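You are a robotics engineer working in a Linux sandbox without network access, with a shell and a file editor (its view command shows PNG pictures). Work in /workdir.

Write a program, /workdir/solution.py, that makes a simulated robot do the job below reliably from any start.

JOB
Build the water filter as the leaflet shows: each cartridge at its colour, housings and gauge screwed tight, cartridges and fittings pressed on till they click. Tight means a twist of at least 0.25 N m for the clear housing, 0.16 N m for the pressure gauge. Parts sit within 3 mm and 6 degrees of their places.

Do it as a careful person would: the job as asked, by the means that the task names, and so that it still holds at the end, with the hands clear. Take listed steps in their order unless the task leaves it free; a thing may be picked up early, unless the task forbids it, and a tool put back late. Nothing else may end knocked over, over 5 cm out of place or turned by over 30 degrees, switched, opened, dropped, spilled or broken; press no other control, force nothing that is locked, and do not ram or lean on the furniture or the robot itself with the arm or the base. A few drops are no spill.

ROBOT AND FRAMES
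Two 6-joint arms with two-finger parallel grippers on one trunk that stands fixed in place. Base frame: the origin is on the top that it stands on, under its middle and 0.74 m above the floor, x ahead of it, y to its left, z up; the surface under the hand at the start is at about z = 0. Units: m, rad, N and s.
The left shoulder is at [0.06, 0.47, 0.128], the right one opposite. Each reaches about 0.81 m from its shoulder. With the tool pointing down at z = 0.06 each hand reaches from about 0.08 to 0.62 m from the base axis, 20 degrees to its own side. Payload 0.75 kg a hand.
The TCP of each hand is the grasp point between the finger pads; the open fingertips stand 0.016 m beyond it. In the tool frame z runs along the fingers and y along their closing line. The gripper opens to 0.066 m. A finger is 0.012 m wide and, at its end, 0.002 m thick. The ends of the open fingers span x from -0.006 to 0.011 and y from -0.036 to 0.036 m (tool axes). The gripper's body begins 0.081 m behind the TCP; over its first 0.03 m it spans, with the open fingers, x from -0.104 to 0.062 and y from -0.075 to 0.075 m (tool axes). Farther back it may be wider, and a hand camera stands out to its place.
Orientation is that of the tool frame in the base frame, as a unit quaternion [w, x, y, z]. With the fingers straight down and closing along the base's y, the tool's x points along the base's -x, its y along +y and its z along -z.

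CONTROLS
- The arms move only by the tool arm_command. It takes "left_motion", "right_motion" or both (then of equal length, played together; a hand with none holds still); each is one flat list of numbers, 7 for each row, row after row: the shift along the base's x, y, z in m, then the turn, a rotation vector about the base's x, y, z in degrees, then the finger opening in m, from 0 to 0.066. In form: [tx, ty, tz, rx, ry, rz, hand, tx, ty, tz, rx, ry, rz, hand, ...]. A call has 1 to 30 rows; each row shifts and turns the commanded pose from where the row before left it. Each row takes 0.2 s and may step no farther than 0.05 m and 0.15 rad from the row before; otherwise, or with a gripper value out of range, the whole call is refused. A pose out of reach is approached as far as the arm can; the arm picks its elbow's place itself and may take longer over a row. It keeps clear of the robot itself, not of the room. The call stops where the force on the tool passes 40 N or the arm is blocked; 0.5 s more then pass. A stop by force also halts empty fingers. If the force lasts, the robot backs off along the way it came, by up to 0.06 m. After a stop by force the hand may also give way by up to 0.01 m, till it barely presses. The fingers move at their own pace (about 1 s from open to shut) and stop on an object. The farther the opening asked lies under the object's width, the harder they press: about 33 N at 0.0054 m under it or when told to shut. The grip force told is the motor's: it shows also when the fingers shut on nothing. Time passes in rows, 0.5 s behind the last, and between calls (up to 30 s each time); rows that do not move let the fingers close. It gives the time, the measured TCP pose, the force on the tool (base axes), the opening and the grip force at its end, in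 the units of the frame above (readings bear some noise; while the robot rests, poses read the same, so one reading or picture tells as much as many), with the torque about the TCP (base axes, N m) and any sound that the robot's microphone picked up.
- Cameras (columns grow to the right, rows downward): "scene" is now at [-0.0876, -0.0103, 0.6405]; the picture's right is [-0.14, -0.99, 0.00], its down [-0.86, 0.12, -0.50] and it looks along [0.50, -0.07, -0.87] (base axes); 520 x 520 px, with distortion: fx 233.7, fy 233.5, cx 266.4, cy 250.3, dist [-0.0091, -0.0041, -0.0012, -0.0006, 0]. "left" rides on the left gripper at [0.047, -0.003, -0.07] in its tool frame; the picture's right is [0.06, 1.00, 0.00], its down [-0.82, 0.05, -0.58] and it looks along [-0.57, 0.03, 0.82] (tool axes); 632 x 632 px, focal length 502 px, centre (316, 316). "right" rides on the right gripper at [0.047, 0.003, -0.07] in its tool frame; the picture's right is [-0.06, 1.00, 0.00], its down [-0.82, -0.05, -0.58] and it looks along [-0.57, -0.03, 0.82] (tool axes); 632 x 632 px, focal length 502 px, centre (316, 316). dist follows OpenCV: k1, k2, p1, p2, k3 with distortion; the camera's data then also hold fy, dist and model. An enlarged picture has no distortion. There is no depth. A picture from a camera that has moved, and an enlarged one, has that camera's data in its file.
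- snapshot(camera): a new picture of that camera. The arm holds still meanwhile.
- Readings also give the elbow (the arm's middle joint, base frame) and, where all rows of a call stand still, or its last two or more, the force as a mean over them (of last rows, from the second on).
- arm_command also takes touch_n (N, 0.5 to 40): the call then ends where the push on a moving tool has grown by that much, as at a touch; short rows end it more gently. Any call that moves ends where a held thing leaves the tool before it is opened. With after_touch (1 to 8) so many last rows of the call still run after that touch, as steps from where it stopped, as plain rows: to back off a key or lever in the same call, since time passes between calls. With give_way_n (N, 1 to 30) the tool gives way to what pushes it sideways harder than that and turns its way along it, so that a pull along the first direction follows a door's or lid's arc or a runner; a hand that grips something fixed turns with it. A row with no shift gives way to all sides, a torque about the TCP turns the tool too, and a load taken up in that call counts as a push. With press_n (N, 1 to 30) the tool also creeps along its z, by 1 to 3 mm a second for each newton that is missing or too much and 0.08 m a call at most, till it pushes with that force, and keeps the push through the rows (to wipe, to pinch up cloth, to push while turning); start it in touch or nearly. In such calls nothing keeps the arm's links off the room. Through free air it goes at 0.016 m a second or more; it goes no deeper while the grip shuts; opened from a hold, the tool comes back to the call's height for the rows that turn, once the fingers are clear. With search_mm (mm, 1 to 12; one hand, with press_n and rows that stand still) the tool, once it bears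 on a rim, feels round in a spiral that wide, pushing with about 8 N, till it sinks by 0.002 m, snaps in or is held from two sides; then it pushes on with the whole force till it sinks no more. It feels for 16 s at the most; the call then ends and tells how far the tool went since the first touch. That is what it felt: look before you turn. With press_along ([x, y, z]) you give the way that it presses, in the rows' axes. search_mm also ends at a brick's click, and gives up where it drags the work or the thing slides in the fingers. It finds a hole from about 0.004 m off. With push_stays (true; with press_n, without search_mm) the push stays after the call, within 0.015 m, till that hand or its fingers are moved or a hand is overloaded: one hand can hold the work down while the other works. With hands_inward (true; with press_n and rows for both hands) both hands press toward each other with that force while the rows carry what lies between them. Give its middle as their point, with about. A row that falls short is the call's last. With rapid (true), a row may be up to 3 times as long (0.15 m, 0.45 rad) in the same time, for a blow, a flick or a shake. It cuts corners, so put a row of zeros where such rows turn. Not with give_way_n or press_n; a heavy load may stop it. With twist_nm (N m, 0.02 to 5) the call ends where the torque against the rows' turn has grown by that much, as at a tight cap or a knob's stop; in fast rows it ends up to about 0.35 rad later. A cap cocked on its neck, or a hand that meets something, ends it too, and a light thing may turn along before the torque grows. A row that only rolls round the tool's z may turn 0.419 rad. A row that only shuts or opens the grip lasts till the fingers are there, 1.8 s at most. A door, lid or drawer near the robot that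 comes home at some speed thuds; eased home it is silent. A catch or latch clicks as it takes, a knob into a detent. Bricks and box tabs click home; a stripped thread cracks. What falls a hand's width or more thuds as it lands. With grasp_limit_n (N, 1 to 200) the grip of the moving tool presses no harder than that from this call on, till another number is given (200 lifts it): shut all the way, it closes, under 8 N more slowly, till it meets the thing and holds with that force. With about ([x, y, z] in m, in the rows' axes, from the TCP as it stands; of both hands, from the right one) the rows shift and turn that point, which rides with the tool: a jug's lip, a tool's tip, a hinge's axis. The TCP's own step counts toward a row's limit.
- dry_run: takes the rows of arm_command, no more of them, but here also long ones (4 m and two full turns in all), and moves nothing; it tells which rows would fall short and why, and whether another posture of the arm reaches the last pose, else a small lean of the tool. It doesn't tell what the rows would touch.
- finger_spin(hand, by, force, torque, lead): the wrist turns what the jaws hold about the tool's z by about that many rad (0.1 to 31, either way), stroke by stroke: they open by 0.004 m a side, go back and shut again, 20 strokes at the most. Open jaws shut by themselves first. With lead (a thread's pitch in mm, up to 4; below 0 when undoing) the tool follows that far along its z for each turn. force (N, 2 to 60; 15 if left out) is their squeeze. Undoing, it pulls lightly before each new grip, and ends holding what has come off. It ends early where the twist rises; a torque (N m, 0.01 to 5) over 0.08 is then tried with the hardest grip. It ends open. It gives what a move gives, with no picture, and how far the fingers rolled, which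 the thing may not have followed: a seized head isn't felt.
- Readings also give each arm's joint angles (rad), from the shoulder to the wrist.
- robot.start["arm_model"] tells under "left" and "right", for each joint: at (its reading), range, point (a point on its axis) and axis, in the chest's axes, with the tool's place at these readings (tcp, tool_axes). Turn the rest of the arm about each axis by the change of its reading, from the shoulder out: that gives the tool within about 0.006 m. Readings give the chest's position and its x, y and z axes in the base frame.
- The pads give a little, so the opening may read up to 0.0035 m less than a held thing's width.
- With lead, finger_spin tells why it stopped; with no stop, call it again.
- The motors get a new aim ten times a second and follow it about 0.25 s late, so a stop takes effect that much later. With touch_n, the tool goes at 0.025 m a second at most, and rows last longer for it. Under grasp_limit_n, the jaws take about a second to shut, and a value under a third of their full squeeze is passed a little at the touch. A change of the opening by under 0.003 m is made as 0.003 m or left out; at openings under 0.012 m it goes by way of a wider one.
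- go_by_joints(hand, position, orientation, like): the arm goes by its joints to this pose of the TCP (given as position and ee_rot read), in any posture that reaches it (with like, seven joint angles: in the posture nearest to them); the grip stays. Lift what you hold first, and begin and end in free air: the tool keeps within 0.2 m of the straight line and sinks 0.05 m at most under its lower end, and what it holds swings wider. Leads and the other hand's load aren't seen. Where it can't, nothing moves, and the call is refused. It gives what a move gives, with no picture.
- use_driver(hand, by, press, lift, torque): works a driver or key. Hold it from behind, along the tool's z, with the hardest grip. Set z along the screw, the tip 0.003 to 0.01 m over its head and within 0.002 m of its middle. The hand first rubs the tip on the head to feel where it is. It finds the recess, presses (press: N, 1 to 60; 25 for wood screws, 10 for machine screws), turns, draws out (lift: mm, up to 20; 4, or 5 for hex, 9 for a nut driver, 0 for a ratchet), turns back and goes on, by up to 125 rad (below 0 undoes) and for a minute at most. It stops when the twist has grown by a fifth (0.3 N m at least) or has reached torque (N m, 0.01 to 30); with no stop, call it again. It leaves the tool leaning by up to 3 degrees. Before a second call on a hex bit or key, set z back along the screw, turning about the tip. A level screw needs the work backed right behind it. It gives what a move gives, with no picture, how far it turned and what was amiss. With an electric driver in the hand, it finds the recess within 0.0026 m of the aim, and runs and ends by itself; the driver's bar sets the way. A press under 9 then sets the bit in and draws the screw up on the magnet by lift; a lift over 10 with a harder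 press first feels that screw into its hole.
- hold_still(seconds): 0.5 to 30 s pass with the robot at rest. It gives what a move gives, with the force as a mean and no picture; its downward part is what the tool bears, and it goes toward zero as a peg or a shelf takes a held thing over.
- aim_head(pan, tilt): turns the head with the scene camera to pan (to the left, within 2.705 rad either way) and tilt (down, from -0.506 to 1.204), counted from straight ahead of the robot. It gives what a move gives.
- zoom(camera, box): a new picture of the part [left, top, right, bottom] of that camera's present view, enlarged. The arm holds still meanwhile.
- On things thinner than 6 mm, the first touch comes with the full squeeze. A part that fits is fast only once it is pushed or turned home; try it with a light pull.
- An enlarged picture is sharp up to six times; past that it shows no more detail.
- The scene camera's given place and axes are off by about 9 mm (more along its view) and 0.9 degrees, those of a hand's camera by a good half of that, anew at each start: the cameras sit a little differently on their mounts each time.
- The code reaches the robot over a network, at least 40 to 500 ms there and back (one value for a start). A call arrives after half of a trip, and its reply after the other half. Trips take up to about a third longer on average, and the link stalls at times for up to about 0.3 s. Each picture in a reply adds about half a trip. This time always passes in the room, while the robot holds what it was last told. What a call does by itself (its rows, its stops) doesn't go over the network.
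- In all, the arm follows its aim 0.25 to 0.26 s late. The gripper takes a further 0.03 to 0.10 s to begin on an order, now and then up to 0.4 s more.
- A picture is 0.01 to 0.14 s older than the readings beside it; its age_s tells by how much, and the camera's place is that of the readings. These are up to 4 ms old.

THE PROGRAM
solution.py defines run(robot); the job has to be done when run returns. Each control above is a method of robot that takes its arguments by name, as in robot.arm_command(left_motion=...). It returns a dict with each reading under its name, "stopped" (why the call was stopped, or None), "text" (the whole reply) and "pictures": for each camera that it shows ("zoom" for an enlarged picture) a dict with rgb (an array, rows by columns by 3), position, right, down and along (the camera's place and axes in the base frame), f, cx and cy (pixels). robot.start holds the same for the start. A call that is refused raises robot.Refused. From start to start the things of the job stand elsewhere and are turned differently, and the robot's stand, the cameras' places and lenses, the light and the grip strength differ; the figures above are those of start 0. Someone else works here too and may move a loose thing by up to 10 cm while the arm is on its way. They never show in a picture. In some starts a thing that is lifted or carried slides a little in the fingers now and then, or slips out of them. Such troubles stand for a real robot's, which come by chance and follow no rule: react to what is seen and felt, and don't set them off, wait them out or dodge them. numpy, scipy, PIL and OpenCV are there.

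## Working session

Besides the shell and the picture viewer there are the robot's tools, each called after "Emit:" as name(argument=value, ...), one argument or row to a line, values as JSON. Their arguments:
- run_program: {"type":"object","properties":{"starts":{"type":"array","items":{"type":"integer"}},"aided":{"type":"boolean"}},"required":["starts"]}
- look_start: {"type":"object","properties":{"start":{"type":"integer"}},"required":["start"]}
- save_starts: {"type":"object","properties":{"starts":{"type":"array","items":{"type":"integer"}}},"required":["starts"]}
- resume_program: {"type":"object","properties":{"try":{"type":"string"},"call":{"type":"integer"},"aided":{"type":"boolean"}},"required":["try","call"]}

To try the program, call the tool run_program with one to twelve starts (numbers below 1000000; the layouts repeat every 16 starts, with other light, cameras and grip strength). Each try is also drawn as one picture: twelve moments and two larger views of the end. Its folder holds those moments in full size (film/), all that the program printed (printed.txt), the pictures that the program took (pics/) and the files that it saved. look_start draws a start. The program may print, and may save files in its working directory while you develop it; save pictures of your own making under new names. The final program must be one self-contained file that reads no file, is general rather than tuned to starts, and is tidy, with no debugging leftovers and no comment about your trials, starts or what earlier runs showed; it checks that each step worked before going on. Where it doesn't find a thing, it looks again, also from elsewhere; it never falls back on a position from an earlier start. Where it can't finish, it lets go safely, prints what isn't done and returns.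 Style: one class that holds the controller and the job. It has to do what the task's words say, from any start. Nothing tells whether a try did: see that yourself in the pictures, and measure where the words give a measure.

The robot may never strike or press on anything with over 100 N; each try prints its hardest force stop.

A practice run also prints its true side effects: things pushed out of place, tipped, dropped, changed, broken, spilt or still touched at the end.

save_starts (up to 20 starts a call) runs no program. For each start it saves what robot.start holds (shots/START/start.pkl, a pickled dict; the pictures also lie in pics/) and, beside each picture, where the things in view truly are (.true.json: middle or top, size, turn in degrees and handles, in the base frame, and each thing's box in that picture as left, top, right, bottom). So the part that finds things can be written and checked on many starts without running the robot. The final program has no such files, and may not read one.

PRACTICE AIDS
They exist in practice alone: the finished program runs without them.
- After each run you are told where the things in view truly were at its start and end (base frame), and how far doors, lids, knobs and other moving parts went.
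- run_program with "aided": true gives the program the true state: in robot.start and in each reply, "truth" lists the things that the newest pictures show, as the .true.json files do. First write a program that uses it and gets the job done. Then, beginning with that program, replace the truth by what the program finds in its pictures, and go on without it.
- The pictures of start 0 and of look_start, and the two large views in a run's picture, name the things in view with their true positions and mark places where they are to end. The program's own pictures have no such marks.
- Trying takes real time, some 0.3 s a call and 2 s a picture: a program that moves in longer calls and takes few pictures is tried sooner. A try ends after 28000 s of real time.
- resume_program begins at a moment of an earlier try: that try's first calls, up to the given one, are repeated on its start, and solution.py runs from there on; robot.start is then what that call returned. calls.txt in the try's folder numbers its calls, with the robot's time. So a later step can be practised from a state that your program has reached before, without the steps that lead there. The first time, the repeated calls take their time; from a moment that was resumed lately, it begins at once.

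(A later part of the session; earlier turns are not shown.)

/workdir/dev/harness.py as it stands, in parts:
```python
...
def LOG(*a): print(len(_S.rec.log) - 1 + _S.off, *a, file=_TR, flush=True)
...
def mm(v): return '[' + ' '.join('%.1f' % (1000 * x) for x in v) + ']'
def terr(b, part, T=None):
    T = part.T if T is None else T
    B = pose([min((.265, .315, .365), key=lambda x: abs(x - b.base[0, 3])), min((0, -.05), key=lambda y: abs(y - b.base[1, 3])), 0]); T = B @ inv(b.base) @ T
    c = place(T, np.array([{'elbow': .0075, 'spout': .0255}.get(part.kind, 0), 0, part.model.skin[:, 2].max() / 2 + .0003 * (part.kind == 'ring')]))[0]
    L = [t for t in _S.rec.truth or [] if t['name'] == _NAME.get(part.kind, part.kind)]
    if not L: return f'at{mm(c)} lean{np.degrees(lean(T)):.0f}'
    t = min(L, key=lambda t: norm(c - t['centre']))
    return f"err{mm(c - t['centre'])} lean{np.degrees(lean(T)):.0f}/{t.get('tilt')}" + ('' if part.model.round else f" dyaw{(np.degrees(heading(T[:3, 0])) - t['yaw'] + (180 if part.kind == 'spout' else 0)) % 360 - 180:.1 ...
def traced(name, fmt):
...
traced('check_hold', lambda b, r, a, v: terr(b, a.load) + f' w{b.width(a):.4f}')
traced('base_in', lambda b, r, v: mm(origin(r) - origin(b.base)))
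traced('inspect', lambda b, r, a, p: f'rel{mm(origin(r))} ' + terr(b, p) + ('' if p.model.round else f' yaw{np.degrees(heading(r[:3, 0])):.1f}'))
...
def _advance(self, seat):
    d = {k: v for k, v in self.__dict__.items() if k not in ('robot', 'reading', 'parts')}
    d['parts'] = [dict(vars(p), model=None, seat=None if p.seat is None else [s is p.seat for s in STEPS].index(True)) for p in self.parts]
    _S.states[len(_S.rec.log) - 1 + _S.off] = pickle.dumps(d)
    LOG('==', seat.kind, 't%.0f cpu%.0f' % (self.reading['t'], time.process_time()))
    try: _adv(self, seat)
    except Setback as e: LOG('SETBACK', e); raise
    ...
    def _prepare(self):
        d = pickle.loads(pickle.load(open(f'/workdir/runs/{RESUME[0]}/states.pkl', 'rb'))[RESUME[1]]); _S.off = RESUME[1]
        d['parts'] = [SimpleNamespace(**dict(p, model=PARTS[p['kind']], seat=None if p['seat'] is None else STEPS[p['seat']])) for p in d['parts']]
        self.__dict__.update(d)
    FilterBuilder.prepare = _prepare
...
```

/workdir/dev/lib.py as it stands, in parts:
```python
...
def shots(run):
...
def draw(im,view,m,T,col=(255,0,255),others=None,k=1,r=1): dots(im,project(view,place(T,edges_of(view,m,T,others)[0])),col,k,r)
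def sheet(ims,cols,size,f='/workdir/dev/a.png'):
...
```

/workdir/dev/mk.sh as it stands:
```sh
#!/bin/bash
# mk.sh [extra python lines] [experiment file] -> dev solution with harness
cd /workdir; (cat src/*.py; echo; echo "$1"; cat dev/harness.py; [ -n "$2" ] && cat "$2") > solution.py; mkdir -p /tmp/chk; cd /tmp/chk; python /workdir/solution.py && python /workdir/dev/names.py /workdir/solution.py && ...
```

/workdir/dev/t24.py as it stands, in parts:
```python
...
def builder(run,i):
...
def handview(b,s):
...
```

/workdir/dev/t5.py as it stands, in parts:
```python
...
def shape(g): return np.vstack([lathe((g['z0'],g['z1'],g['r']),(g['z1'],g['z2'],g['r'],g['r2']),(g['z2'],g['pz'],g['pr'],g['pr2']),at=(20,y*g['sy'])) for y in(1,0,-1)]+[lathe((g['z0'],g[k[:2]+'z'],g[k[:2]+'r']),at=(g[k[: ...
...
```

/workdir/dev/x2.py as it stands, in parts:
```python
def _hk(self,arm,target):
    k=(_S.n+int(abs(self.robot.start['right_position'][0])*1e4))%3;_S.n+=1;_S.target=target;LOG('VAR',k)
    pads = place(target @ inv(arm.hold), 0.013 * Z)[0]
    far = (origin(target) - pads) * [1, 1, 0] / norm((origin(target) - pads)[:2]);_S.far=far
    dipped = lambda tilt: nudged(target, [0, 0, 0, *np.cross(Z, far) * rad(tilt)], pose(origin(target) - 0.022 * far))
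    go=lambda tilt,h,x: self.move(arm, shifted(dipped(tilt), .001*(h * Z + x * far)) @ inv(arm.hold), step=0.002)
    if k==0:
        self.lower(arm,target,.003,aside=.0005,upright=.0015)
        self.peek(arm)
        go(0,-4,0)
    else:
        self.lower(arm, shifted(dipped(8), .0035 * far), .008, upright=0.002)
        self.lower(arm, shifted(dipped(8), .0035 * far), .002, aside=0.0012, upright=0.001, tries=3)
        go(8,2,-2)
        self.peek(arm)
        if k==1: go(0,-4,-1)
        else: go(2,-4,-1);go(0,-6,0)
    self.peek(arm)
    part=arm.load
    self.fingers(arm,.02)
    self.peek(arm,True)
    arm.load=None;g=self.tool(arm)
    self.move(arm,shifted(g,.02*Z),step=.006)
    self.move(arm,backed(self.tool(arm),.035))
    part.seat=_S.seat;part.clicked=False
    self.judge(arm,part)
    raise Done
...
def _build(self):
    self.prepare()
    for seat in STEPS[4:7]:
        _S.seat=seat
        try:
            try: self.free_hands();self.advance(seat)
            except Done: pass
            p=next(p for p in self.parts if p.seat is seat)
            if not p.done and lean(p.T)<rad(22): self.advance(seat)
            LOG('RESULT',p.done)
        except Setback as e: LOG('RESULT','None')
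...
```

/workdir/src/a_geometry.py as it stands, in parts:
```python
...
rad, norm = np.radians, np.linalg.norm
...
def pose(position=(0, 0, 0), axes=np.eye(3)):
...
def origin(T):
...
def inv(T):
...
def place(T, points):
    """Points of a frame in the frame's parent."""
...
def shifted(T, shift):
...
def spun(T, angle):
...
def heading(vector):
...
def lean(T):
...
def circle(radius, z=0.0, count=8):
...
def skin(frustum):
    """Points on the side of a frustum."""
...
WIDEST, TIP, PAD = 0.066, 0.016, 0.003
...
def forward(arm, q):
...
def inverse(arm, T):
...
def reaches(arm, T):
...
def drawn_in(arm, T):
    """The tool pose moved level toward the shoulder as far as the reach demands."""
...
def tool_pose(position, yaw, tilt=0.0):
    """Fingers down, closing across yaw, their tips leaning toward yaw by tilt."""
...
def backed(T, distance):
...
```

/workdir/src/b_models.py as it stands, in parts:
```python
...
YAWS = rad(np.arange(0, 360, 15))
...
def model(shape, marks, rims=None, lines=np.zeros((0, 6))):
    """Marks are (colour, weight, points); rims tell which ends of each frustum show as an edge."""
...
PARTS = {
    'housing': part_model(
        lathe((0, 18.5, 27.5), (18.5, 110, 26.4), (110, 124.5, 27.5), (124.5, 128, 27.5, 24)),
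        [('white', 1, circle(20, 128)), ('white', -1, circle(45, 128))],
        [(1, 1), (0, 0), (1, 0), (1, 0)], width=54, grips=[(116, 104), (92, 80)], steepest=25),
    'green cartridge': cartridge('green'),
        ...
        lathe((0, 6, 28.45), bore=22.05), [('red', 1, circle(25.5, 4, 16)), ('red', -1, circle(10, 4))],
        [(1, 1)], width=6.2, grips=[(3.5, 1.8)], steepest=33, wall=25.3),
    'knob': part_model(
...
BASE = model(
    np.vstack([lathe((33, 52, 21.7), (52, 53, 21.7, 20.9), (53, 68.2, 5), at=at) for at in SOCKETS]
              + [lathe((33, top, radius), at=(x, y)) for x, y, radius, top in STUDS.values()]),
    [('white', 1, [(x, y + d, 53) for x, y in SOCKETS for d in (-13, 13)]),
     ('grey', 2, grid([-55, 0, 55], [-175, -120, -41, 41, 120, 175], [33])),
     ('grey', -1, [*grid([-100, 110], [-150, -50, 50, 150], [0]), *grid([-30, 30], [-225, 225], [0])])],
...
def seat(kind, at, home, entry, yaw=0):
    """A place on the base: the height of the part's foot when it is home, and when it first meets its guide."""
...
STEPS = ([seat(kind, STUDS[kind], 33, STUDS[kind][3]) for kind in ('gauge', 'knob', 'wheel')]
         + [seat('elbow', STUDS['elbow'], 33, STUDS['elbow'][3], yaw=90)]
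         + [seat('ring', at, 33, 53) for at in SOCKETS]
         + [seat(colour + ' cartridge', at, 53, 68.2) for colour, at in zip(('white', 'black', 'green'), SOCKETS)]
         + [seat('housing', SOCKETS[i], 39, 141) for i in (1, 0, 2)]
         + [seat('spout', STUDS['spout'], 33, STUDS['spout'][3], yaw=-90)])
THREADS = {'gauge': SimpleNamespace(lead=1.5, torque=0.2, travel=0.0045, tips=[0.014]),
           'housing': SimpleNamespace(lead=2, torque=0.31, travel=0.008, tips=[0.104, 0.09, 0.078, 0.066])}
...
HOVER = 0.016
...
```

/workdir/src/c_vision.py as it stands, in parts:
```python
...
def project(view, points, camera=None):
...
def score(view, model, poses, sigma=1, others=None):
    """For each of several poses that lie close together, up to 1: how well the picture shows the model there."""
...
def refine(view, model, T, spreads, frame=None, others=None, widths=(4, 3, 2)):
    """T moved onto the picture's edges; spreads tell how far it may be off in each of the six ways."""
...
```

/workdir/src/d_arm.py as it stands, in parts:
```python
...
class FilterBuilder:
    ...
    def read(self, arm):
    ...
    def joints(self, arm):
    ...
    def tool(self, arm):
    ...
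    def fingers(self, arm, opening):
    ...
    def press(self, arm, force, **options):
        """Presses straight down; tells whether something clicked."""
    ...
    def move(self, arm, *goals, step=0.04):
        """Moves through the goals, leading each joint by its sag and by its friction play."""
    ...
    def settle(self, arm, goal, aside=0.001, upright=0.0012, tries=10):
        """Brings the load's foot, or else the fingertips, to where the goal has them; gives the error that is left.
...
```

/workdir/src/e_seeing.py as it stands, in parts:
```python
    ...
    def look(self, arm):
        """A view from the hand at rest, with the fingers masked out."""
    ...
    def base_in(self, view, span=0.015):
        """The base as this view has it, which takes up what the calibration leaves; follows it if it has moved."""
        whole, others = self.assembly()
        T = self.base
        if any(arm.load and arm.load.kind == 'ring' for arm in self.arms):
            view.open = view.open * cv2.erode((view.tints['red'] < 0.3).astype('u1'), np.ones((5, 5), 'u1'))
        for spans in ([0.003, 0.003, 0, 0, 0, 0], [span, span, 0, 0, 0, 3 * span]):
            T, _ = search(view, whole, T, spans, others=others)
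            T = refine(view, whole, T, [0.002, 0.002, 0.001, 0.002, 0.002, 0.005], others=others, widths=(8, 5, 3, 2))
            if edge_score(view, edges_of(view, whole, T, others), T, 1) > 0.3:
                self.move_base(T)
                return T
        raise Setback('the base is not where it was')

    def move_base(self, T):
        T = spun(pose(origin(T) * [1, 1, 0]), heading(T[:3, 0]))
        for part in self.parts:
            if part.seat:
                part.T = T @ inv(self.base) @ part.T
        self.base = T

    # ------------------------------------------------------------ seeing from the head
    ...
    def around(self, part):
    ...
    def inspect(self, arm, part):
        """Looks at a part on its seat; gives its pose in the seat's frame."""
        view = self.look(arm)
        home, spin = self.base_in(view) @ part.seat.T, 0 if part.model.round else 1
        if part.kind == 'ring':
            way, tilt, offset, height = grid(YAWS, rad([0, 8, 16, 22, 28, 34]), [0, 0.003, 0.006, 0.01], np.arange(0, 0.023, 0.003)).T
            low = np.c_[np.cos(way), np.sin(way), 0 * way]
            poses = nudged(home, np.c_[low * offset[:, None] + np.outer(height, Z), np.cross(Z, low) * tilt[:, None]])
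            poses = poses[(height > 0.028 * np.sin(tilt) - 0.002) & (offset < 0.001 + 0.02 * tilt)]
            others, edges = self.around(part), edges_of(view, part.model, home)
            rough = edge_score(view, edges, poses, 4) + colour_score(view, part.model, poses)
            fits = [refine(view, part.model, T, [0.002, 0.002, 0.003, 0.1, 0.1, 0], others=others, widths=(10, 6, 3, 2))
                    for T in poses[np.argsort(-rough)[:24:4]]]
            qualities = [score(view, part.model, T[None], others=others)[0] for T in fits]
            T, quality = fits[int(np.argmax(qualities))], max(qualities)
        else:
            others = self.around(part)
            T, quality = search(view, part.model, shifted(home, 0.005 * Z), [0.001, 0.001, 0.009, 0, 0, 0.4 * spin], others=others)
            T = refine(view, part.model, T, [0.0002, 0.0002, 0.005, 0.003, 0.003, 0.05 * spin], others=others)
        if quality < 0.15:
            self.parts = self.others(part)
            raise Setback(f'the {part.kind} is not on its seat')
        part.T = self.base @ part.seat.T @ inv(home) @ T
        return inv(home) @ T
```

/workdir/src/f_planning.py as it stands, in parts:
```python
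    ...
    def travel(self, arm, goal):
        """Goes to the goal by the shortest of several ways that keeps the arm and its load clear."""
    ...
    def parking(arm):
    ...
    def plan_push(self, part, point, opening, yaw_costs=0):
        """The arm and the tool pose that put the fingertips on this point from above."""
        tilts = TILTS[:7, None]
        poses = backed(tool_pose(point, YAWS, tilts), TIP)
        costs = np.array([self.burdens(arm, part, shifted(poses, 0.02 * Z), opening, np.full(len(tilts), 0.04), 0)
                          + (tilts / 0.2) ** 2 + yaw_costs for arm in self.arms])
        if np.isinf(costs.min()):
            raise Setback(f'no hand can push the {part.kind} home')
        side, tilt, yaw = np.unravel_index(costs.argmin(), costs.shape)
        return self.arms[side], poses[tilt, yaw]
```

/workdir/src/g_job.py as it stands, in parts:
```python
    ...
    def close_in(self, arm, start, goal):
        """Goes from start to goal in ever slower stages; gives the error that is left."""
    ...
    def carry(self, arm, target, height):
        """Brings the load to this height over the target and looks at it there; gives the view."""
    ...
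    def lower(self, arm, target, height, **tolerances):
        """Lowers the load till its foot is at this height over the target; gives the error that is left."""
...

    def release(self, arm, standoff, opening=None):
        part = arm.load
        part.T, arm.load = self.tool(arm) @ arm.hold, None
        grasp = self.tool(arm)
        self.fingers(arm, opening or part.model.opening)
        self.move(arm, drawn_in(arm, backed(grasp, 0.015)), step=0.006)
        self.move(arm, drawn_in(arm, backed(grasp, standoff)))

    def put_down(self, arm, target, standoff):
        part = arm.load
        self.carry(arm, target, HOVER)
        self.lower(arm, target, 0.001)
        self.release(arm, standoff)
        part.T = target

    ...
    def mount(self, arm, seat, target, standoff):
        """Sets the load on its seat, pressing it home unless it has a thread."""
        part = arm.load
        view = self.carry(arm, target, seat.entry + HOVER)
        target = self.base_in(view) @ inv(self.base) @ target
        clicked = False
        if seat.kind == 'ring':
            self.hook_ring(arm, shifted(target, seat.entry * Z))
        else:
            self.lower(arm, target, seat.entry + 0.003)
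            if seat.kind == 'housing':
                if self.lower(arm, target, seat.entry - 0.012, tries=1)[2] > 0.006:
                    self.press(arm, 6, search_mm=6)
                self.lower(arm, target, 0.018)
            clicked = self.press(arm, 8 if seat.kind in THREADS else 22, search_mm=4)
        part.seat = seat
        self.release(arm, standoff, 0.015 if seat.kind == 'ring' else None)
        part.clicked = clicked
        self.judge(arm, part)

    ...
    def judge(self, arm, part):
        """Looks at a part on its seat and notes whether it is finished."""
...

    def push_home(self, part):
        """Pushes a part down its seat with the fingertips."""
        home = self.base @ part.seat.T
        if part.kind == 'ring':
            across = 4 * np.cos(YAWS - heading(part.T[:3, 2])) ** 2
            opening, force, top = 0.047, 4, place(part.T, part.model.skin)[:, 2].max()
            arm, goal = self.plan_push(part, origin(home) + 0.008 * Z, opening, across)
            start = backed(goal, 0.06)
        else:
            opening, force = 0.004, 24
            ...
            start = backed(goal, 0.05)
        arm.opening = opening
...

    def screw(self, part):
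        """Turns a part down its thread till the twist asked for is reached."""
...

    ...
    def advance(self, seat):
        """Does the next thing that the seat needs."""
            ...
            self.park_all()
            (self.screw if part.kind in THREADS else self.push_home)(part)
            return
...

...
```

View /workdir/runs/028_start4/film.png

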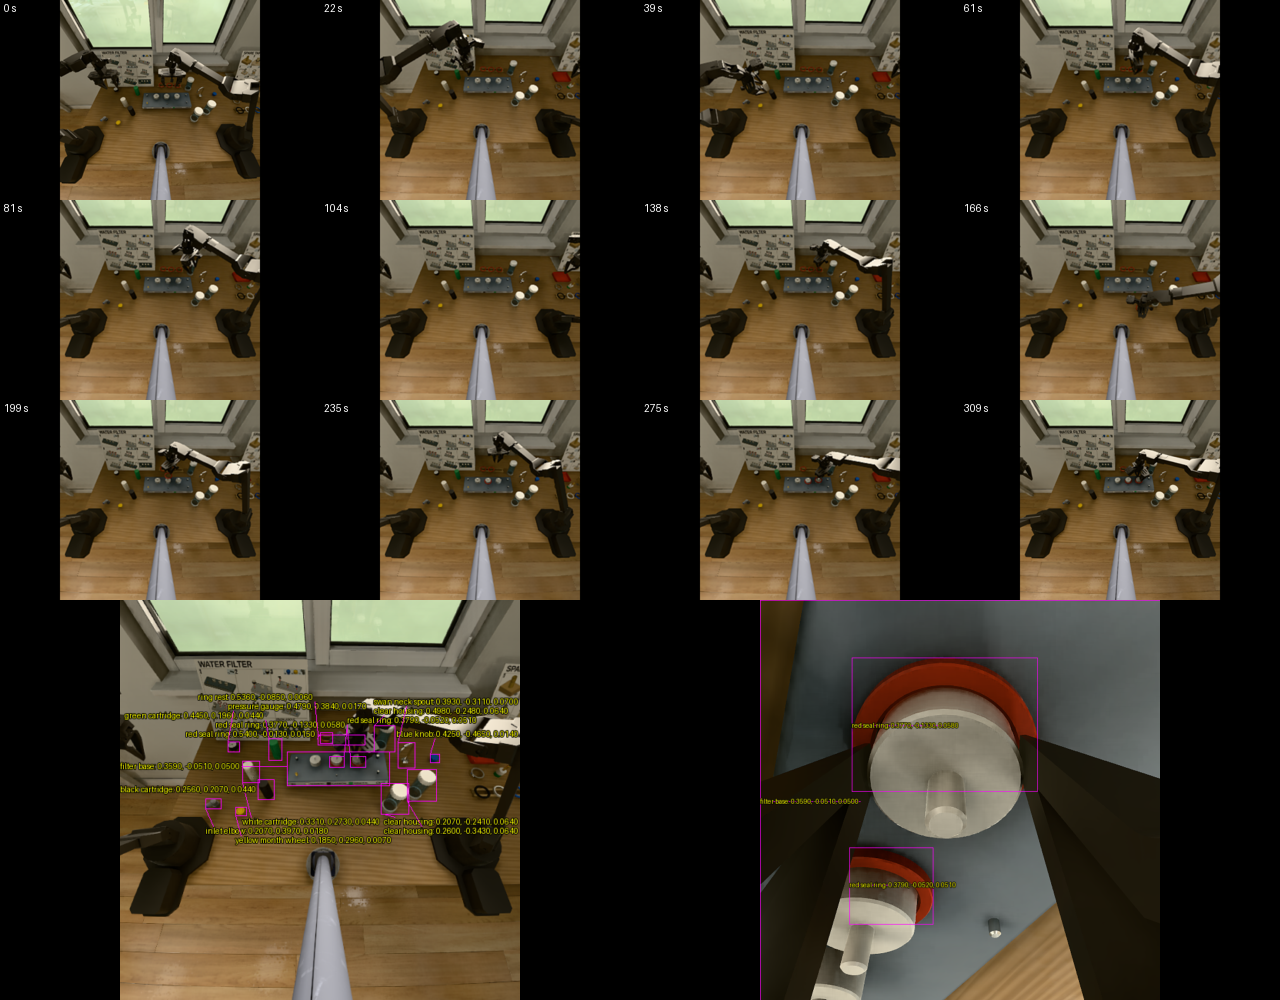

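```bash
cd /workdir && python - <<'E'
p='src/g_job.py';s=open(p).read()
old=s[s.index("    def release(self"):s.index("    def put_down(self")]
new='''    def withdraw(self, arm, start, distance):
        """Draws the hand back along its fingers, slowly till it has come free."""
        for _ in range(4):
            self.move(arm, drawn_in(arm, backed(start, 0.015)), step=0.006)
            if (origin(start) - origin(self.tool(arm))) @ start[:3, 2] > 0.009:
                break
        self.move(arm, drawn_in(arm, backed(start, distance)))

    def release(self, arm, standoff, opening=None):
        part, grasp = arm.load, self.tool(arm)
        part.T, arm.load = grasp @ arm.hold, None
        self.fingers(arm, opening or part.model.opening)
        self.withdraw(arm, grasp, standoff)

'''
s=s.replace(old,new)
old=s[s.index("    def push_home(self"):s.index("    def screw(self")]
new='''    def stroke_ring(self, part):
        """Strokes a ring that hangs askew on its socket outward and down by its high side."""
        home, opening = self.base @ part.seat.T, 0.048
        high = heading(-part.T[:3, 2])
        arm, goal = self.plan_push(part, origin(home) + 0.007 * Z, opening, 12 * np.cos(YAWS - high) ** 2)
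        out = goal[:3, 1] * np.sign(goal[:3, 1] @ -part.T[:3, 2])
        touch = place(part.T, 0.0245 * np.cross(np.cross(part.T[:3, 2], out), part.T[:3, 2]) @ part.T[:3, :3] + 0.006 * Z)[0]
        first = shifted(goal, touch + 0.003 * Z - place(goal, np.array([PAD, 0, TIP]))[0] - (opening / 2 + 0.001) * out)
        arm.opening = opening
        self.travel(arm, drawn_in(arm, backed(first, 0.04)))
        self.close_in(arm, drawn_in(arm, backed(first, 0.04)), first)
        self.move(arm, shifted(first, -0.004 * Z), shifted(goal, min(0.018, first[2, 3] - goal[2, 3] - 0.007) * Z + 0.001 * out), step=0.003)
        self.peek2(arm, part)
        self.settle(arm, goal, aside=0.002, upright=0.002, tries=3)
        self.peek2(arm, part)
        self.withdraw(arm, goal, 0.06)
        self.judge(arm, part)

    def push_home(self, part):
        """Pushes a part down its seat with the fingertips."""
        arm, goal = self.plan_push(part, origin(part.T) + (part.model.skin[:, 2].max() + 0.002) * Z, 0.004)
        arm.opening = 0.004
        self.travel(arm, backed(goal, 0.05))
        self.close_in(arm, backed(goal, 0.05), goal)
        part.clicked |= self.press(arm, 24)
        self.withdraw(arm, goal, 0.05)
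        self.fingers(arm, part.model.opening)
        self.judge(arm, part)

'''
s=s.replace(old,new)
s=s.replace("(self.screw if part.kind in THREADS else self.push_home)(part)","(self.screw if part.kind in THREADS else self.stroke_ring if part.kind == 'ring' else self.push_home)(part)")
s=s.replace("view = self.carry(arm, target, seat.entry + HOVER)","view = self.carry(arm, target, seat.entry + HOVER + 0.022 * (seat.kind == 'ring'))")
s=s.replace("        target = self.base_in(view) @ inv(self.base) @ target\n","        target = inv(self.base) @ target\n        target = self.base_in(view) @ target\n")
open(p,'w').write(s)
p='src/f_planning.py';s=open(p).read()
s=s.replace("poses = backed(tool_pose(point, YAWS, tilts), TIP)\n","poses = backed(tool_pose(point, YAWS, tilts), TIP) @ pose(-PAD * X)\n");open(p,'w').write(s)
p='dev/harness.py';s=open(p).read()
s=s.replace("traced('base_in', lambda b, r, v: mm(origin(r) - origin(b.base)))","traced('base_in', lambda b, r, v: mm(origin(r) - origin(_S.B0)))\ntraced('find_base', lambda b, r: setattr(_S, 'B0', b.base) or '')")
s=s.replace("min((.265, .315, .365), key=lambda x: abs(x - b.base[0, 3])), min((0, -.05), key=lambda y: abs(y - b.base[1, 3])), 0]); T = B @ inv(b.base) @ T","min((.265, .315, .365), key=lambda x: abs(x - _S.B0[0, 3])), min((0, -.05), key=lambda y: abs(y - _S.B0[1, 3])), 0]); T = B @ inv(_S.B0) @ T")
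s=s.replace("    _S.states[len","    d['B0'] = _S.B0\n    _S.states[len").replace("        self.__dict__.update(d)","        self.__dict__.update(d); _S.B0 = d['B0']")
open(p,'w').write(s)
p='dev/x2.py';s=open(p).read()
old=s[s.index("    if k==0:"):s.index("    self.peek(arm)\n    part=arm.load")]
new='''    if k==0:
        self.lower(arm,target,.003,aside=.0005,upright=.0015)
        go(0,-5,0)
    elif k==1:
        self.lower(arm, shifted(dipped(8), .0035 * far), .008, upright=0.002)
        self.lower(arm, shifted(dipped(8), .0035 * far), .002, aside=0.0012, upright=0.001, tries=3)
        self.lower(arm, shifted(dipped(8), -.001 * far), .002, aside=0.001, upright=0.0012, tries=4)
        self.peek(arm)
        go(0,-5,-1)
    else:
        self.lower(arm,shifted(target,.002*far),.003)
'''
s=s.replace(old,new)
s=s.replace("""    self.move(arm,shifted(g,.02*Z),step=.006)
    self.move(arm,backed(self.tool(arm),.035))
""","    self.withdraw(arm,g,.055)\n")
s=s.replace("            if not p.done and lean(p.T)<rad(22): self.advance(seat)\n","            for _ in range(2):\n                if not p.done: self.advance(seat)\n")
s+='''
def _peek2(self,arm,part):
    self.look(arm);H=self.base@part.seat.T;t=min([t for t in _S.rec.truth if t['name']=='red seal ring'],key=lambda t:norm(origin(H)-t['centre']))
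    tip=place(self.tool(arm),np.array([PAD,0,TIP]))[0]-origin(H);out=self.tool(arm)[:3,1]*np.sign(self.tool(arm)[:3,1]@-part.T[:3,2])
    LOG('peek st',mm([tip@out,tip[2]-.02]),'z%.0f'%(1e3*t['centre'][2]-56),'L%d'%t['tilt'])
FilterBuilder.peek2=_peek2
'''
open(p,'w').write(s)
E
cat > dev/rs.sh <<'E'
#!/bin/bash
for f in runs/$1_*/trace.txt; do grep -h -E "VAR|peek|inspect|SETB|RESULT" $f | sed -E 's/^[0-9]+ +//; s/peek //; s/ err\[[^]]*\]//; s/ w0.*//; s/inspect rel/=>/; s/ q0.*//; s/ lean/ L/; s/\. / /g; s/\.\]/]/g;s/\[ +/[/g' | tr '\n' ' ' | sed 's/RESULT \([A-Za-z]*\) /\1\n/g'; done
E
dev/mk.sh "" dev/x2.py
```

```text
1487 /workdir/solution.py
```

Emit:
run_program(
  starts=[1,2,3,4],
  aided=true,
)

```text
start 1: the program ran to its end; ended at 366 s after 206 calls; force stops 0; side effects: none; picture: runs/029_start1/film.png
truly, at the start (base frame, m): red seal ring middle [0.475, 0.054, 0.015], turned -75.0 degrees; red seal ring middle [0.494, -0.015, 0.015], turned -75.0 degrees; red seal ring middle [0.513, -0.085, 0.015], turned -75.0 degrees; white cartridge middle [0.212, 0.302, 0.044], turned 68.0 degrees; clear housing middle [0.225, -0.388, 0.064], turned -47.0 degrees; black cartridge middle [0.164, 0.109, 0.044], turned -165.0 degrees; clear housing middle [0.237, -0.268, 0.064], turned -133.0 degrees; green cartridge middle [0.385, 0.249, 0.044], turned 101.0 degrees; clear housing middle [0.454, -0.22, 0.064], turned 11.0 degrees; inlet elbow middle [0.085, 0.193, 0.018], turned 46.0 degrees; blue knob middle [0.126, -0.218, 0.014], turned 171.0 degrees; swan neck spout middle [0.452, -0.369, 0.07], turned 27.0 degrees; yellow month wheel middle [0.325, 0.267, 0.007], turned 88.0 degrees; pressure gauge middle [0.367, 0.37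, 0.017], turned 90.0 degrees; scrap tray middle [0.405, -0.64, 0.011], turned -90.0 degrees; valve cartridge middle [0.305, -0.67, 0.03], turned -90.0 degrees
truly, at the end (base frame, m): red seal ring middle [0.335, 0.001, 0.036], turned -20.0 degrees; red seal ring middle [0.488, -0.006, 0.015], turned -75.0 degrees; red seal ring middle [0.335, -0.083, 0.036], turned -38.0 degrees; white cartridge middle [0.212, 0.302, 0.044], turned 68.0 degrees; clear housing middle [0.225, -0.388, 0.064], turned -47.0 degrees; black cartridge middle [0.164, 0.109, 0.044], turned -165.0 degrees; clear housing middle [0.237, -0.268, 0.064], turned -133.0 degrees; green cartridge middle [0.385, 0.249, 0.044], turned 101.0 degrees; clear housing middle [0.454, -0.22, 0.064], turned 11.0 degrees; inlet elbow middle [0.085, 0.193, 0.018], turned 46.0 degrees; blue knob middle [0.126, -0.218, 0.014], turned 171.0 degrees; swan neck spout middle [0.452, -0.369, 0.07], turned 27.0 degrees; yellow month wheel middle [0.325, 0.267, 0.007], turned 88.0 degrees; pressure gauge middle [0.367, 0.37, 0.017], turned 90.0 degrees; filter base middle [0.315, 0.0, 0.035], turned -90.0 degrees; ring rest middle [0.488, -0.006, 0.006], turned -75.0 degrees
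cpu 39

start 2: the program ran to its end; ended at 350 s after 209 calls; force stops 0; side effects: none; picture: runs/029_start2/film.png
truly, at the start (base frame, m): red seal ring middle [0.449, -0.014, 0.015], turned -78.0 degrees; red seal ring middle [0.464, -0.084, 0.015], turned -78.0 degrees; red seal ring middle [0.479, -0.155, 0.015], turned -78.0 degrees; white cartridge middle [0.213, 0.296, 0.044], turned 139.0 degrees; clear housing middle [0.116, -0.274, 0.064], turned 18.0 degrees; black cartridge middle [0.095, 0.18, 0.044], turned -46.0 degrees; clear housing middle [0.295, -0.295, 0.064], turned -19.0 degrees; green cartridge middle [0.31, 0.26, 0.044], turned -154.0 degrees; clear housing middle [0.438, -0.252, 0.064], turned 136.0 degrees; inlet elbow middle [0.394, 0.263, 0.018], turned 179.0 degrees; blue knob middle [0.375, -0.394, 0.014], turned 100.0 degrees; swan neck spout middle [0.085, -0.098, 0.07], turned 148.0 degrees; yellow month wheel middle [0.132, 0.044, 0.007], turned 42.0 degrees; pressure gauge middle [0.422, 0.429, 0.017], turned -165.0 degrees; filter base middle [0.315, 0.0, 0.035], turned -90.0 degrees; ring rest middle [0.464, -0.084, 0.006], turned -78.0 degrees
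truly, at the end (base frame, m): red seal ring middle [0.335, 0.083, 0.036], turned -121.0 degrees; red seal ring middle [0.335, 0.0, 0.036], turned -72.0 degrees; red seal ring middle [0.335, -0.081, 0.036], turned -62.0 degrees; white cartridge middle [0.213, 0.296, 0.044], turned 139.0 degrees; clear housing middle [0.116, -0.274, 0.064], turned 18.0 degrees; black cartridge middle [0.095, 0.18, 0.044], turned -46.0 degrees; clear housing middle [0.295, -0.295, 0.064], turned -19.0 degrees; green cartridge middle [0.31, 0.26, 0.044], turned -154.0 degrees; clear housing middle [0.438, -0.252, 0.064], turned 136.0 degrees; inlet elbow middle [0.394, 0.263, 0.018], turned 179.0 degrees; blue knob middle [0.375, -0.394, 0.014], turned 100.0 degrees; swan neck spout middle [0.085, -0.098, 0.07], turned 148.0 degrees; yellow month wheel middle [0.132, 0.044, 0.007], turned 42.0 degrees; pressure gauge middle [0.422, 0.429, 0.017], turned -165.0 degrees; filter base middle [0.315, 0.0, 0.035], turned -90.0 degrees; ring rest middle [0.465, -0.089, 0.006], turned -78.0 degrees
cpu 39

start 3: the program ran to its end; ended at 354 s after 226 calls; force stops 0; side effects: none; picture: runs/029_start3/film.png
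truly, at the start (base frame, m): red seal ring middle [0.481, 0.057, 0.015], turned -75.0 degrees; red seal ring middle [0.5, -0.013, 0.015], turned -75.0 degrees; red seal ring middle [0.519, -0.082, 0.015], turned -75.0 degrees; white cartridge middle [0.353, 0.248, 0.044], turned -25.0 degrees; clear housing middle [0.223, -0.364, 0.064], turned 161.0 degrees; black cartridge middle [0.19, 0.16, 0.044], turned -118.0 degrees; clear housing middle [0.256, -0.252, 0.064], turned -148.0 degrees; green cartridge middle [0.435, 0.226, 0.044], turned -99.0 degrees; clear housing middle [0.501, -0.202, 0.064], turned -30.0 degrees; inlet elbow middle [0.247, 0.423, 0.018], turned 104.0 degrees; blue knob middle [0.118, 0.036, 0.014], turned 105.0 degrees; swan neck spout middle [0.112, -0.166, 0.07], turned 138.0 degrees; yellow month wheel middle [0.177, 0.234, 0.007], turned 157.0 degrees; pressure gauge middle [0.283, 0.326, 0.017], turned 55.0 degrees; foot flange middle [0.305, -0.58, 0.006], turned -90.0 degrees; scrap tray middle [0.405, -0.64, 0.011], turned -90.0 degrees
truly, at the end (base frame, m): red seal ring middle [0.335, 0.081, 0.036], turned -19.0 degrees; red seal ring middle [0.335, -0.082, 0.036], turned -54.0 degrees; red seal ring middle [0.335, 0.001, 0.036], turned -87.0 degrees; white cartridge middle [0.353, 0.248, 0.044], turned -25.0 degrees; clear housing middle [0.223, -0.364, 0.064], turned 161.0 degrees; black cartridge middle [0.19, 0.16, 0.044], turned -118.0 degrees; clear housing middle [0.256, -0.252, 0.064], turned -148.0 degrees; green cartridge middle [0.435, 0.226, 0.044], turned -99.0 degrees; clear housing middle [0.501, -0.202, 0.064], turned -30.0 degrees; inlet elbow middle [0.247, 0.423, 0.018], turned 104.0 degrees; blue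 knob middle [0.118, 0.036, 0.014], turned 105.0 degrees; swan neck spout middle [0.112, -0.166, 0.07], turned 138.0 degrees; yellow month wheel middle [0.177, 0.234, 0.007], turned 157.0 degrees; pressure gauge middle [0.283, 0.326, 0.017], turned 55.0 degrees; filter base middle [0.315, 0.0, 0.035], turned -90.0 degrees; ring rest middle [0.5, -0.013, 0.006], turned -75.0 degrees
cpu 39

start 4: the program ran to its end; ended at 359 s after 215 calls; force stops 0; side effects: none; picture: runs/029_start4/film.png
truly, at the start (base frame, m): red seal ring middle [0.54, -0.013, 0.015], turned -93.0 degrees; red seal ring middle [0.536, -0.084, 0.015], turned -93.0 degrees; red seal ring middle [0.531, -0.156, 0.015], turned -93.0 degrees; white cartridge middle [0.331, 0.273, 0.044], turned -148.0 degrees; clear housing middle [0.207, -0.241, 0.064], turned -25.0 degrees; black cartridge middle [0.256, 0.207, 0.044], turned -44.0 degrees; clear housing middle [0.26, -0.343, 0.064], turned -61.0 degrees; green cartridge middle [0.445, 0.196, 0.044], turned 124.0 degrees; clear housing middle [0.498, -0.248, 0.064], turned -87.0 degrees; inlet elbow middle [0.207, 0.397, 0.018], turned -48.0 degrees; blue knob middle [0.425, -0.465, 0.014], turned -32.0 degrees; swan neck spout middle [0.393, -0.311, 0.07], turned 117.0 degrees; yellow month wheel middle [0.185, 0.296, 0.007], turned -155.0 degrees; pressure gauge middle [0.479, 0.384, 0.017], turned -106.0 degrees; filter base middle [0.365, -0.05, 0.035], turned -90.0 degrees; ring rest middle [0.536, -0.084, 0.006], turned -93.0 degrees
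truly, at the end (base frame, m): red seal ring middle [0.385, -0.132, 0.036], turned -79.0 degrees; red seal ring middle [0.385, -0.05, 0.036], turned -57.0 degrees; red seal ring middle [0.385, 0.032, 0.036], turned -46.0 degrees; white cartridge middle [0.331, 0.273, 0.044], turned -148.0 degrees; clear housing middle [0.207, -0.241, 0.064], turned -25.0 degrees; black cartridge middle [0.256, 0.207, 0.044], turned -44.0 degrees; clear housing middle [0.26, -0.343, 0.064], turned -61.0 degrees; green cartridge middle [0.445, 0.196, 0.044], turned 124.0 degrees; clear housing middle [0.498, -0.248, 0.064], turned -87.0 degrees; inlet elbow middle [0.207, 0.397, 0.018], turned -48.0 degrees; blue knob middle [0.425, -0.465, 0.014], turned -32.0 degrees; swan neck spout middle [0.393, -0.311, 0.07], turned 117.0 degrees; yellow month wheel middle [0.185, 0.296, 0.007], turned -155.0 degrees; pressure gauge middle [0.479, 0.384, 0.017], turned -106.0 degrees; filter base middle [0.365, -0.05, 0.035], turned -90.0 degrees; ring rest middle [0.534, -0.084, 0.006], turned -93.0 degrees
cpu 37
```

```bash
cd /workdir && dev/rs.sh 029; grep -h base_in runs/029_start[13]/trace.txt | cut -c5- | tr '\n' ' ' | sed 's/ *base_in//g'
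```

```text
SETBACK the left arm stopped: stopped in row 4 (left hand): the held thing left the tool; the commanded pose is now the measured one None
VAR 0 [0.6 -1.4 -0.1][-0  0] tip[-25.7 1.9 0.6] open tip[-31.1 2.6 0.9] z-7 L14 =>[0.0 0.2 12.9] L13/14 st [-0.2 1.7] z-20 L0 st [1.5 -13.4] z-20 L0 =>[-0.1 0.5 -0.6] L27/0 st [-7.3 -0.1] z-20 L0 st [-7.4 -0.1] z-20 L0 =>[-0.3 0.5 -0.0] L27/0 False
VAR 1 [-1.0 1.0 -1.9][9 0] tip[-23.0 2.4 3.8] [-1.1 1.1 -0.2][3 1] tip[-23.6 2.7 2.6] open tip[-29.9 3.5 2.7] z-3 L5 =>[-0.1 -2.3 12.8] L13/13 st [1.3 0.5] z-20 L0 st [1.2 -13.0] z-20 L0 =>[-0.1 -0.6 0.2] L1/0 True
VAR 2 [1.9 -0.3 2.7][0 -0] tip[-22.7 -2.7 4.9] open tip[-23.0 -2.1 3.9] z-7 L19 =>[-0.1 0.3 13.6] L18/19 st [-0.6 1.4] z-8 L11 st [1.2 -13.3] z-20 L0 =>[-0.3 0.4 0.7] L4/0 True
VAR 0 [0.3 1.0 -0.1][-0  1] tip[-24.5 -2.0 2.8] open tip[-24.5 -2.0 2.5] z-8 L13 =>[-0.1 -0.4 12.1] L12/13 st [0.5 5.9] z-8 L13 st [1.1 -12.1] z-20 L0 =>[0.1 -0.5 -0.1] L2/0 True
VAR 1 [-0.1 0.3 -1.9][10  2] tip[-23.7 -2.3 5.5] [-0.7 0.6 -4.4][2 1] tip[-24.7 -2.6 -1.2] open tip[-31.6 -3.2 -1.3] z-20 L0 =>[-0.0 0.5 -0.4] L1/0 True
VAR 2 [2.7 0.5 0.9][-3  1] tip[-21.9 3.3 2.8] open tip[-21.8 3.1 2.8] z-6 L24 =>[0.1 0.7 16.3] L23/24 st [0.2 3.8] z-7 L15 st [-0.9 -14.5] z-20 L0 =>[0.0 -0.3 1.2] L0/0 True
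VAR 0 [-0.2 0.5 -1.1][-0  1] tip[-25.1 -1.8 1.0] open tip[-25.3 -2.3 1.3] z-7 L18 =>[-0.1 -0.1 13.5] L17/18 st [0.6 4.8] z-7 L17 st [2.5 -3.7] z-8 L16 =>[0.0 0.2 11.8] L14/15 st [-1.5 -2.5] z-20 L0 st [-1.6 -13.9] z-20 L0 =>[0.1 0.3 0.6] L1/0 True
VAR 1 [-0.1 0.3 -2.0][8 -0] tip[-23.9 1.7 4.0] [-0.8 0.8 -1.1][1 2] tip[-24.8 2.0 1.5] open tip[-32.1 3.0 1.4] z-4 L3 =>[0.4 0.1 1.6] L8/0 st [-0.2 -12.9] z-20 L0 st [-0.1 -13.0] z-20 L0 =>[0.5 -0.3 0.3] L1/0 True
VAR 2 [1.9 0.1 1.8][-0  0] tip[-22.2 -2.9 5.1] open tip[-22.2 -2.8 5.2] z-6 L22 =>[0.5 -0.5 14.9] L21/22 st [-0.5 4.7] z-7 L16 st [1.1 -15.6] z-20 L0 =>[-0.3 0.4 0.5] L27/0 st [-6.4 -1.8] z-20 L0 st [-6.2 -1.7] z-20 L0 =>[-0.7 0.4 1.6] L3/0 True
VAR 0 [1.1 -0.9 -0.5][-0 -0] tip[-23.8 1.6 1.8] open tip[-27.7 1.8 1.9] z-8 L15 =>[-0.2 -1.9 15.3] L15/15 st [-3.0 5.6] z-7 L14 st [0.3 -11.5] z-20 L0 =>[-0.5 -0.5 1.3] L2/0 True
VAR 1 [-0.3 0.5 -1.9][12  1] tip[-24.0 0.6 6.2] [0.5 -0.1 0.2][0 -1] tip[-24.5 1.5 3.4] open tip[-31.4 2.3 3.5] z-20 L0 =>[-0.1 -0.4 1.8] L3/0 True
 [1.0 0.6 -1.0] q0.48 [1.0 0.5 -1.0] q0.62 [0.0 -1.9 -0.9] q0.81 [1.1 0.6 -0.7] q0.86 [-0.3 -2.4 -0.8] q0.54 [-0.2 -0.7 -0.9] q0.63 [-2.3 -2.7 -0.3] q0.75 [-1.9 0.9 -0.9] q0.56 [-1.7 0.9 -0.9] q0.70 [-2.7 0.7 -0.7] q0.85 [1.1 -0.9 -0.5] q0.60 [0.9 -1.3 -0.1] q0.72 [-3.4 0.4 -0.7] q0.53 [1.3 -0.7 -0.2] q0.58 [0.2 -1.4 -0.1] q0.37 [0.2 -1.1 -0.0] q0.84 [-0.1 -1.2 0.5] q0.80 
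```

```bash
cd /workdir/dev && sed -n 4,14p ../runs/029_start1/trace.txt | cut -c1-130; python calls.py 029_start1 73 84; cat > t33.py <<'E'
from t24 import *
ims=[]
for run in sorted(glob.glob('../runs/029_*')+glob.glob('../runs/028_start[14]')):
    run=run.split('/')[-1];tr=open(f'../runs/{run}/trace.txt').read()
    ids=[int(l.split()[0]) for l in tr.split('\n') if 'inspect' in l]
    for s in shots(run):
        if s.i not in ids: continue
        b=builder(run,s.i);arm,v=handview(b,s);b.look=lambda a:v
        R=min([t for t in s.truth if t['name']=='red seal ring'],key=lambda t:norm(np.array(t['centre'])-origin(b.tool(arm))))
        seat=min(STEPS[4:7],key=lambda st:norm(origin(b.base@st.T)-origin(b.tool(arm))))
        b.parts=[p for p in b.parts if p.seat is not seat];p=SimpleNamespace(kind='ring',model=PARTS['ring'],T=b.base@seat.T,seat=seat,done=False);b.parts.append(p)
        try: T=b.inspect(arm,p);Bv=b.base_in(v)
        except Setback as e: print(run,s.i,e);ims.append(s.pic['rgb']);continue
        dz=1e3*(T[2,3]+.036-R['centre'][2]);dl=np.degrees(lean(T))-R['tilt']
        print('%d:%.1f/%.0f'%(R['tilt'],dz,dl),end=' ')
        if abs(dz)>1.6 or abs(dl)>3.5:
            im=s.pic['rgb'].copy();draw(im,v,p.model,Bv@seat.T@T,(0,255,255),b.around(p));draw(im,v,BASE,Bv,(0,255,0));u=int(np.clip(project(v,origin(Bv@seat.T))[0,0]-160,0,312));ims.append(im[:320,u:u+320])
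if ims: sheet(ims[:8],4,380)
E
python t33.py
```

```text
59 == ring t120 cpu25
69   survey missing [] q-0.32
69   plan left ring at [0.487 0.06 ] tilt0 c3.3 seat
72   locate err[0.3 -0.4 0.2] lean0/0 q0.88
79   settle [-0.2 -1.4 1.0]
83     arm_ row 4 (left hand): the held thing left the tool; the commanded pose is now the measured one
83 SETBACK the left arm stopped: stopped in row 4 (left hand): the held thing left the tool; the commanded pose is now the measure
83 RESULT None
86 == ring t172 cpu33
89   survey missing [] q-0.16
89   plan left ring at [0.487 0.057] tilt0 c3.3 seat
73 l 5 [  1.5   2.4 -39.3] [ 0.3 -0.4 -0.7] g20 -> [450.9  58.1  38.8] tilt1 F [ 2. -2.  1.] w20.0  
74 l 2 [ 1.3  1.2 -1.5] [-0.5 -0.7  0.6] g20 -> [450.1  59.1  30.4] tilt1 F [ 4. -4.  1.] w20.0  
75 l 2 [ 1.5  0.6 -0.7] [ 0.2 -0.5 -0.1] g20 -> [451.1  59.8  28. ] tilt1 F [ 2. -4.  3.] w19.6  
76 l 4 [ 1.4 -0.9  4. ] [-0.2 -0.3  0. ] g20 -> [452.9  60.8  30.6] tilt2 F [-4.  3. -1.] w20.0  
77 l 4 [-2.5 -0.5 -3.6] [-0.3  0.6  0.1] g20 -> [452.2  61.2  27.8] tilt2 F [ 1. -2.  2.] w20.0  
78 l 4 [ 0.3 -2.1  4.2] [-0.5  0.   0.1] g20 -> [452.3  60.1  32.8] tilt1 F [-4.  4. -1.] w20.0  
79 l 4 [-1.4  0.7 -5.6] [ 0.   0.3 -0. ] g20 -> [451.5  58.6  30.5] tilt1 F [ 3. -2.  1.] w20.0  
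80 l 1 [0. 0. 0.] [0 0 0] g0 -> [451.3  58.4  30.4] tilt1 F [-1.  0.  0.] w5.6  
81 l 5 [ 0.8 -0.7 17.5] [-0.1 -0.1  0.1] g0 -> [450.4  59.4  40.8] tilt1 F [-1.  1. -1.] w5.6  
82 l 4 [-1.1  1.6 46.9] [1.  0.9 0.5] g0 -> [449.7  60.4  95.1] tilt1 F [-6.  6. -1.] w5.6  
83 l 12 [-134.2    4.3   20.1] [-4.5 -1.3 53.4] g0 -> [406.6  53.9  98.6] tilt1 F [-1.  1. -2.] w0.0  stopped in row 4 (left hand): the held thing left the tool; the comman
84 l 1 [0. 0. 0.] [0. 0. 0.] g20 -> [406.7  54.1  98.6] tilt1 F [-0. -0.  0.] w20.0  
15:0.8/-2 0:-0.1/1 18:0.2/-1 20:0.3/-4 0:0.6/4 0:-0.3/2 0:1.0/3 11:1.3/-1 14:-0.0/-1 0:0.0/2 0:0.4/4 13:0.6/-0 0:0.2/1 19:0.8/-1 0:0.7/4 13:0.2/-1 0:2.4/8 0:-0.4/1 24:2.3/-1 0:1.2/1 18:0.3/-1 15:0.2/-1 0:1.2/2 0:1.5/6 0:0.3/2 22:1.0/-1 0:1.5/31 0:1.5/2 15:0.7/-0 0:1.3/2 0:1.3/2 
```

View /workdir/dev/a.png

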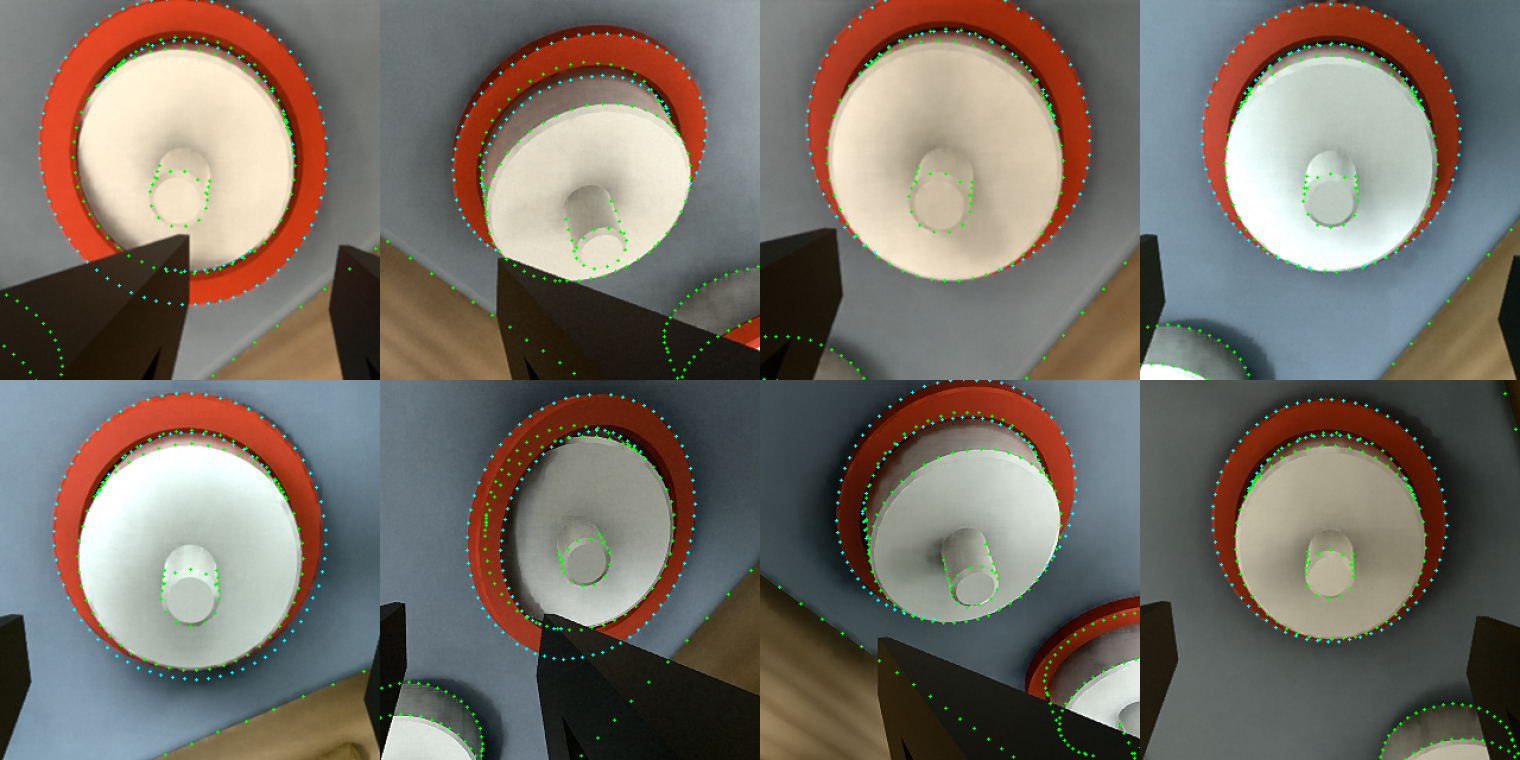

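```bash
cd /workdir && python - <<'E'
p='src/e_seeing.py';s=open(p).read()
old=s[s.index("            qualities = [score(view, part.model, T[None], others=others)[0] for T in fits]"):s.index("        else:\n            others = self.around(part)")]
new='''            fits = [refine(view, part.model, home, [0.0004] * 3 + [0.005] * 3, others=others, widths=(6, 3, 2))] + [
                T for T in fits if place(inv(home) @ T, circle(0.028))[:, 2].min() > -0.003]
            qualities = [score(view, part.model, T[None], others=others)[0] + 0.12 * (T is fits[0]) for T in fits]
            T, quality = fits[int(np.argmax(qualities))], max(qualities)
'''
s=s.replace(old,new)
s=s.replace("[0.003, 0.003, 0, 0, 0, 0], [span","[0.004, 0.004, 0, 0, 0, 0], [span")
s=s.replace("""        T = spun(pose(origin(T) * [1, 1, 0]), heading(T[:3, 0]))
        for part in self.parts:
            if part.seat:
                part.T = T @ inv(self.base) @ part.T
        self.base = T
""","""        T, sockets = spun(pose(origin(T) * [1, 1, 0]), heading(T[:3, 0])), BASE.shape[:9, :3]
        if norm(place(T, sockets) - place(self.base, sockets), axis=1).max() > 0.004:
            for part in self.parts:
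                if part.seat:
                    part.T = T @ inv(self.base) @ part.T
            self.base = T
""")
open(p,'w').write(s)
p='src/b_models.py';s=open(p).read()
s=s.replace("grips=[(3.5, 1.8)]","grips=[(3, 0.8)]");open(p,'w').write(s)
E
cd dev; python t33.py; cat > x3.py <<'E'
def _build(self):
    for arm in self.arms:
        self.move(arm, shifted(self.tool(arm), max(0.26 - self.tool(arm)[2, 3], 0) * Z), self.parking(arm))
    arm=self.arms[1];R=[];rng=np.random.default_rng(int(abs(self.robot.start['right_position'][0])*1e4))
    self.move(arm,tool_pose([.25,-.2,.26],0))
    while len(R)<250:
        phi=rng.uniform(-1.9,.5);r=rng.uniform(.06,.2)
        G=tool_pose([r*np.cos(phi),r*np.sin(phi),rng.choice([.02,.05,.1,.2])],rng.uniform(0,6.28),rng.choice([0,0,.28,-.28,.5,-.5]))
        if not reaches(arm,G): continue
        S=shifted(G,[.13*np.cos(phi),.13*np.sin(phi),.05])
        if not reaches(arm,S): continue
        mid=forward(arm,(self.joints(arm)+inverse(arm,S))/2)
        A=np.array([arm.aim,mid,S,G]);legs=np.c_[np.diff(origin(A),axis=0),np.degrees(Rotation.from_matrix(A[1:,:3,:3]@inv(A[:-1,:3,:3])).as_rotvec()),[.05]*3]
        try: t=self.robot.dry_run(right_motion=legs.ravel().tolist())['text']
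        except self.robot.Refused as e: t='REF '+str(e)
        R.append((G,t))
    pickle.dump(R,open('R.pkl','wb'))
FilterBuilder.build=_build
E
cd ..; dev/mk.sh "" dev/x3.py
```

```text
15:0.9/-2 0:-0.1/0 18:0.2/-1 20:0.3/-1 0:0.0/0 0:1.0/8 0:0.1/0 11:1.2/-1 14:0.0/-1 0:-0.0/0 0:-0.2/0 13:0.7/-0 0:-0.0/0 19:0.8/-1 0:-0.0/0 13:0.4/-1 0:-0.0/0 0:-0.3/0 24:-0.4/-3 0:0.8/0 18:0.1/-1 15:-0.1/-1 0:0.2/0 0:0.2/0 0:0.2/0 22:1.0/-1 0:0.3/0 0:0.4/0 15:0.7/-0 0:0.2/0 0:0.0/0 NO ATTR peek 1232
NO ATTR peek 1234
NO ATTR peek2 1258
NO ATTR peek2 1260
1450 /workdir/solution.py
```

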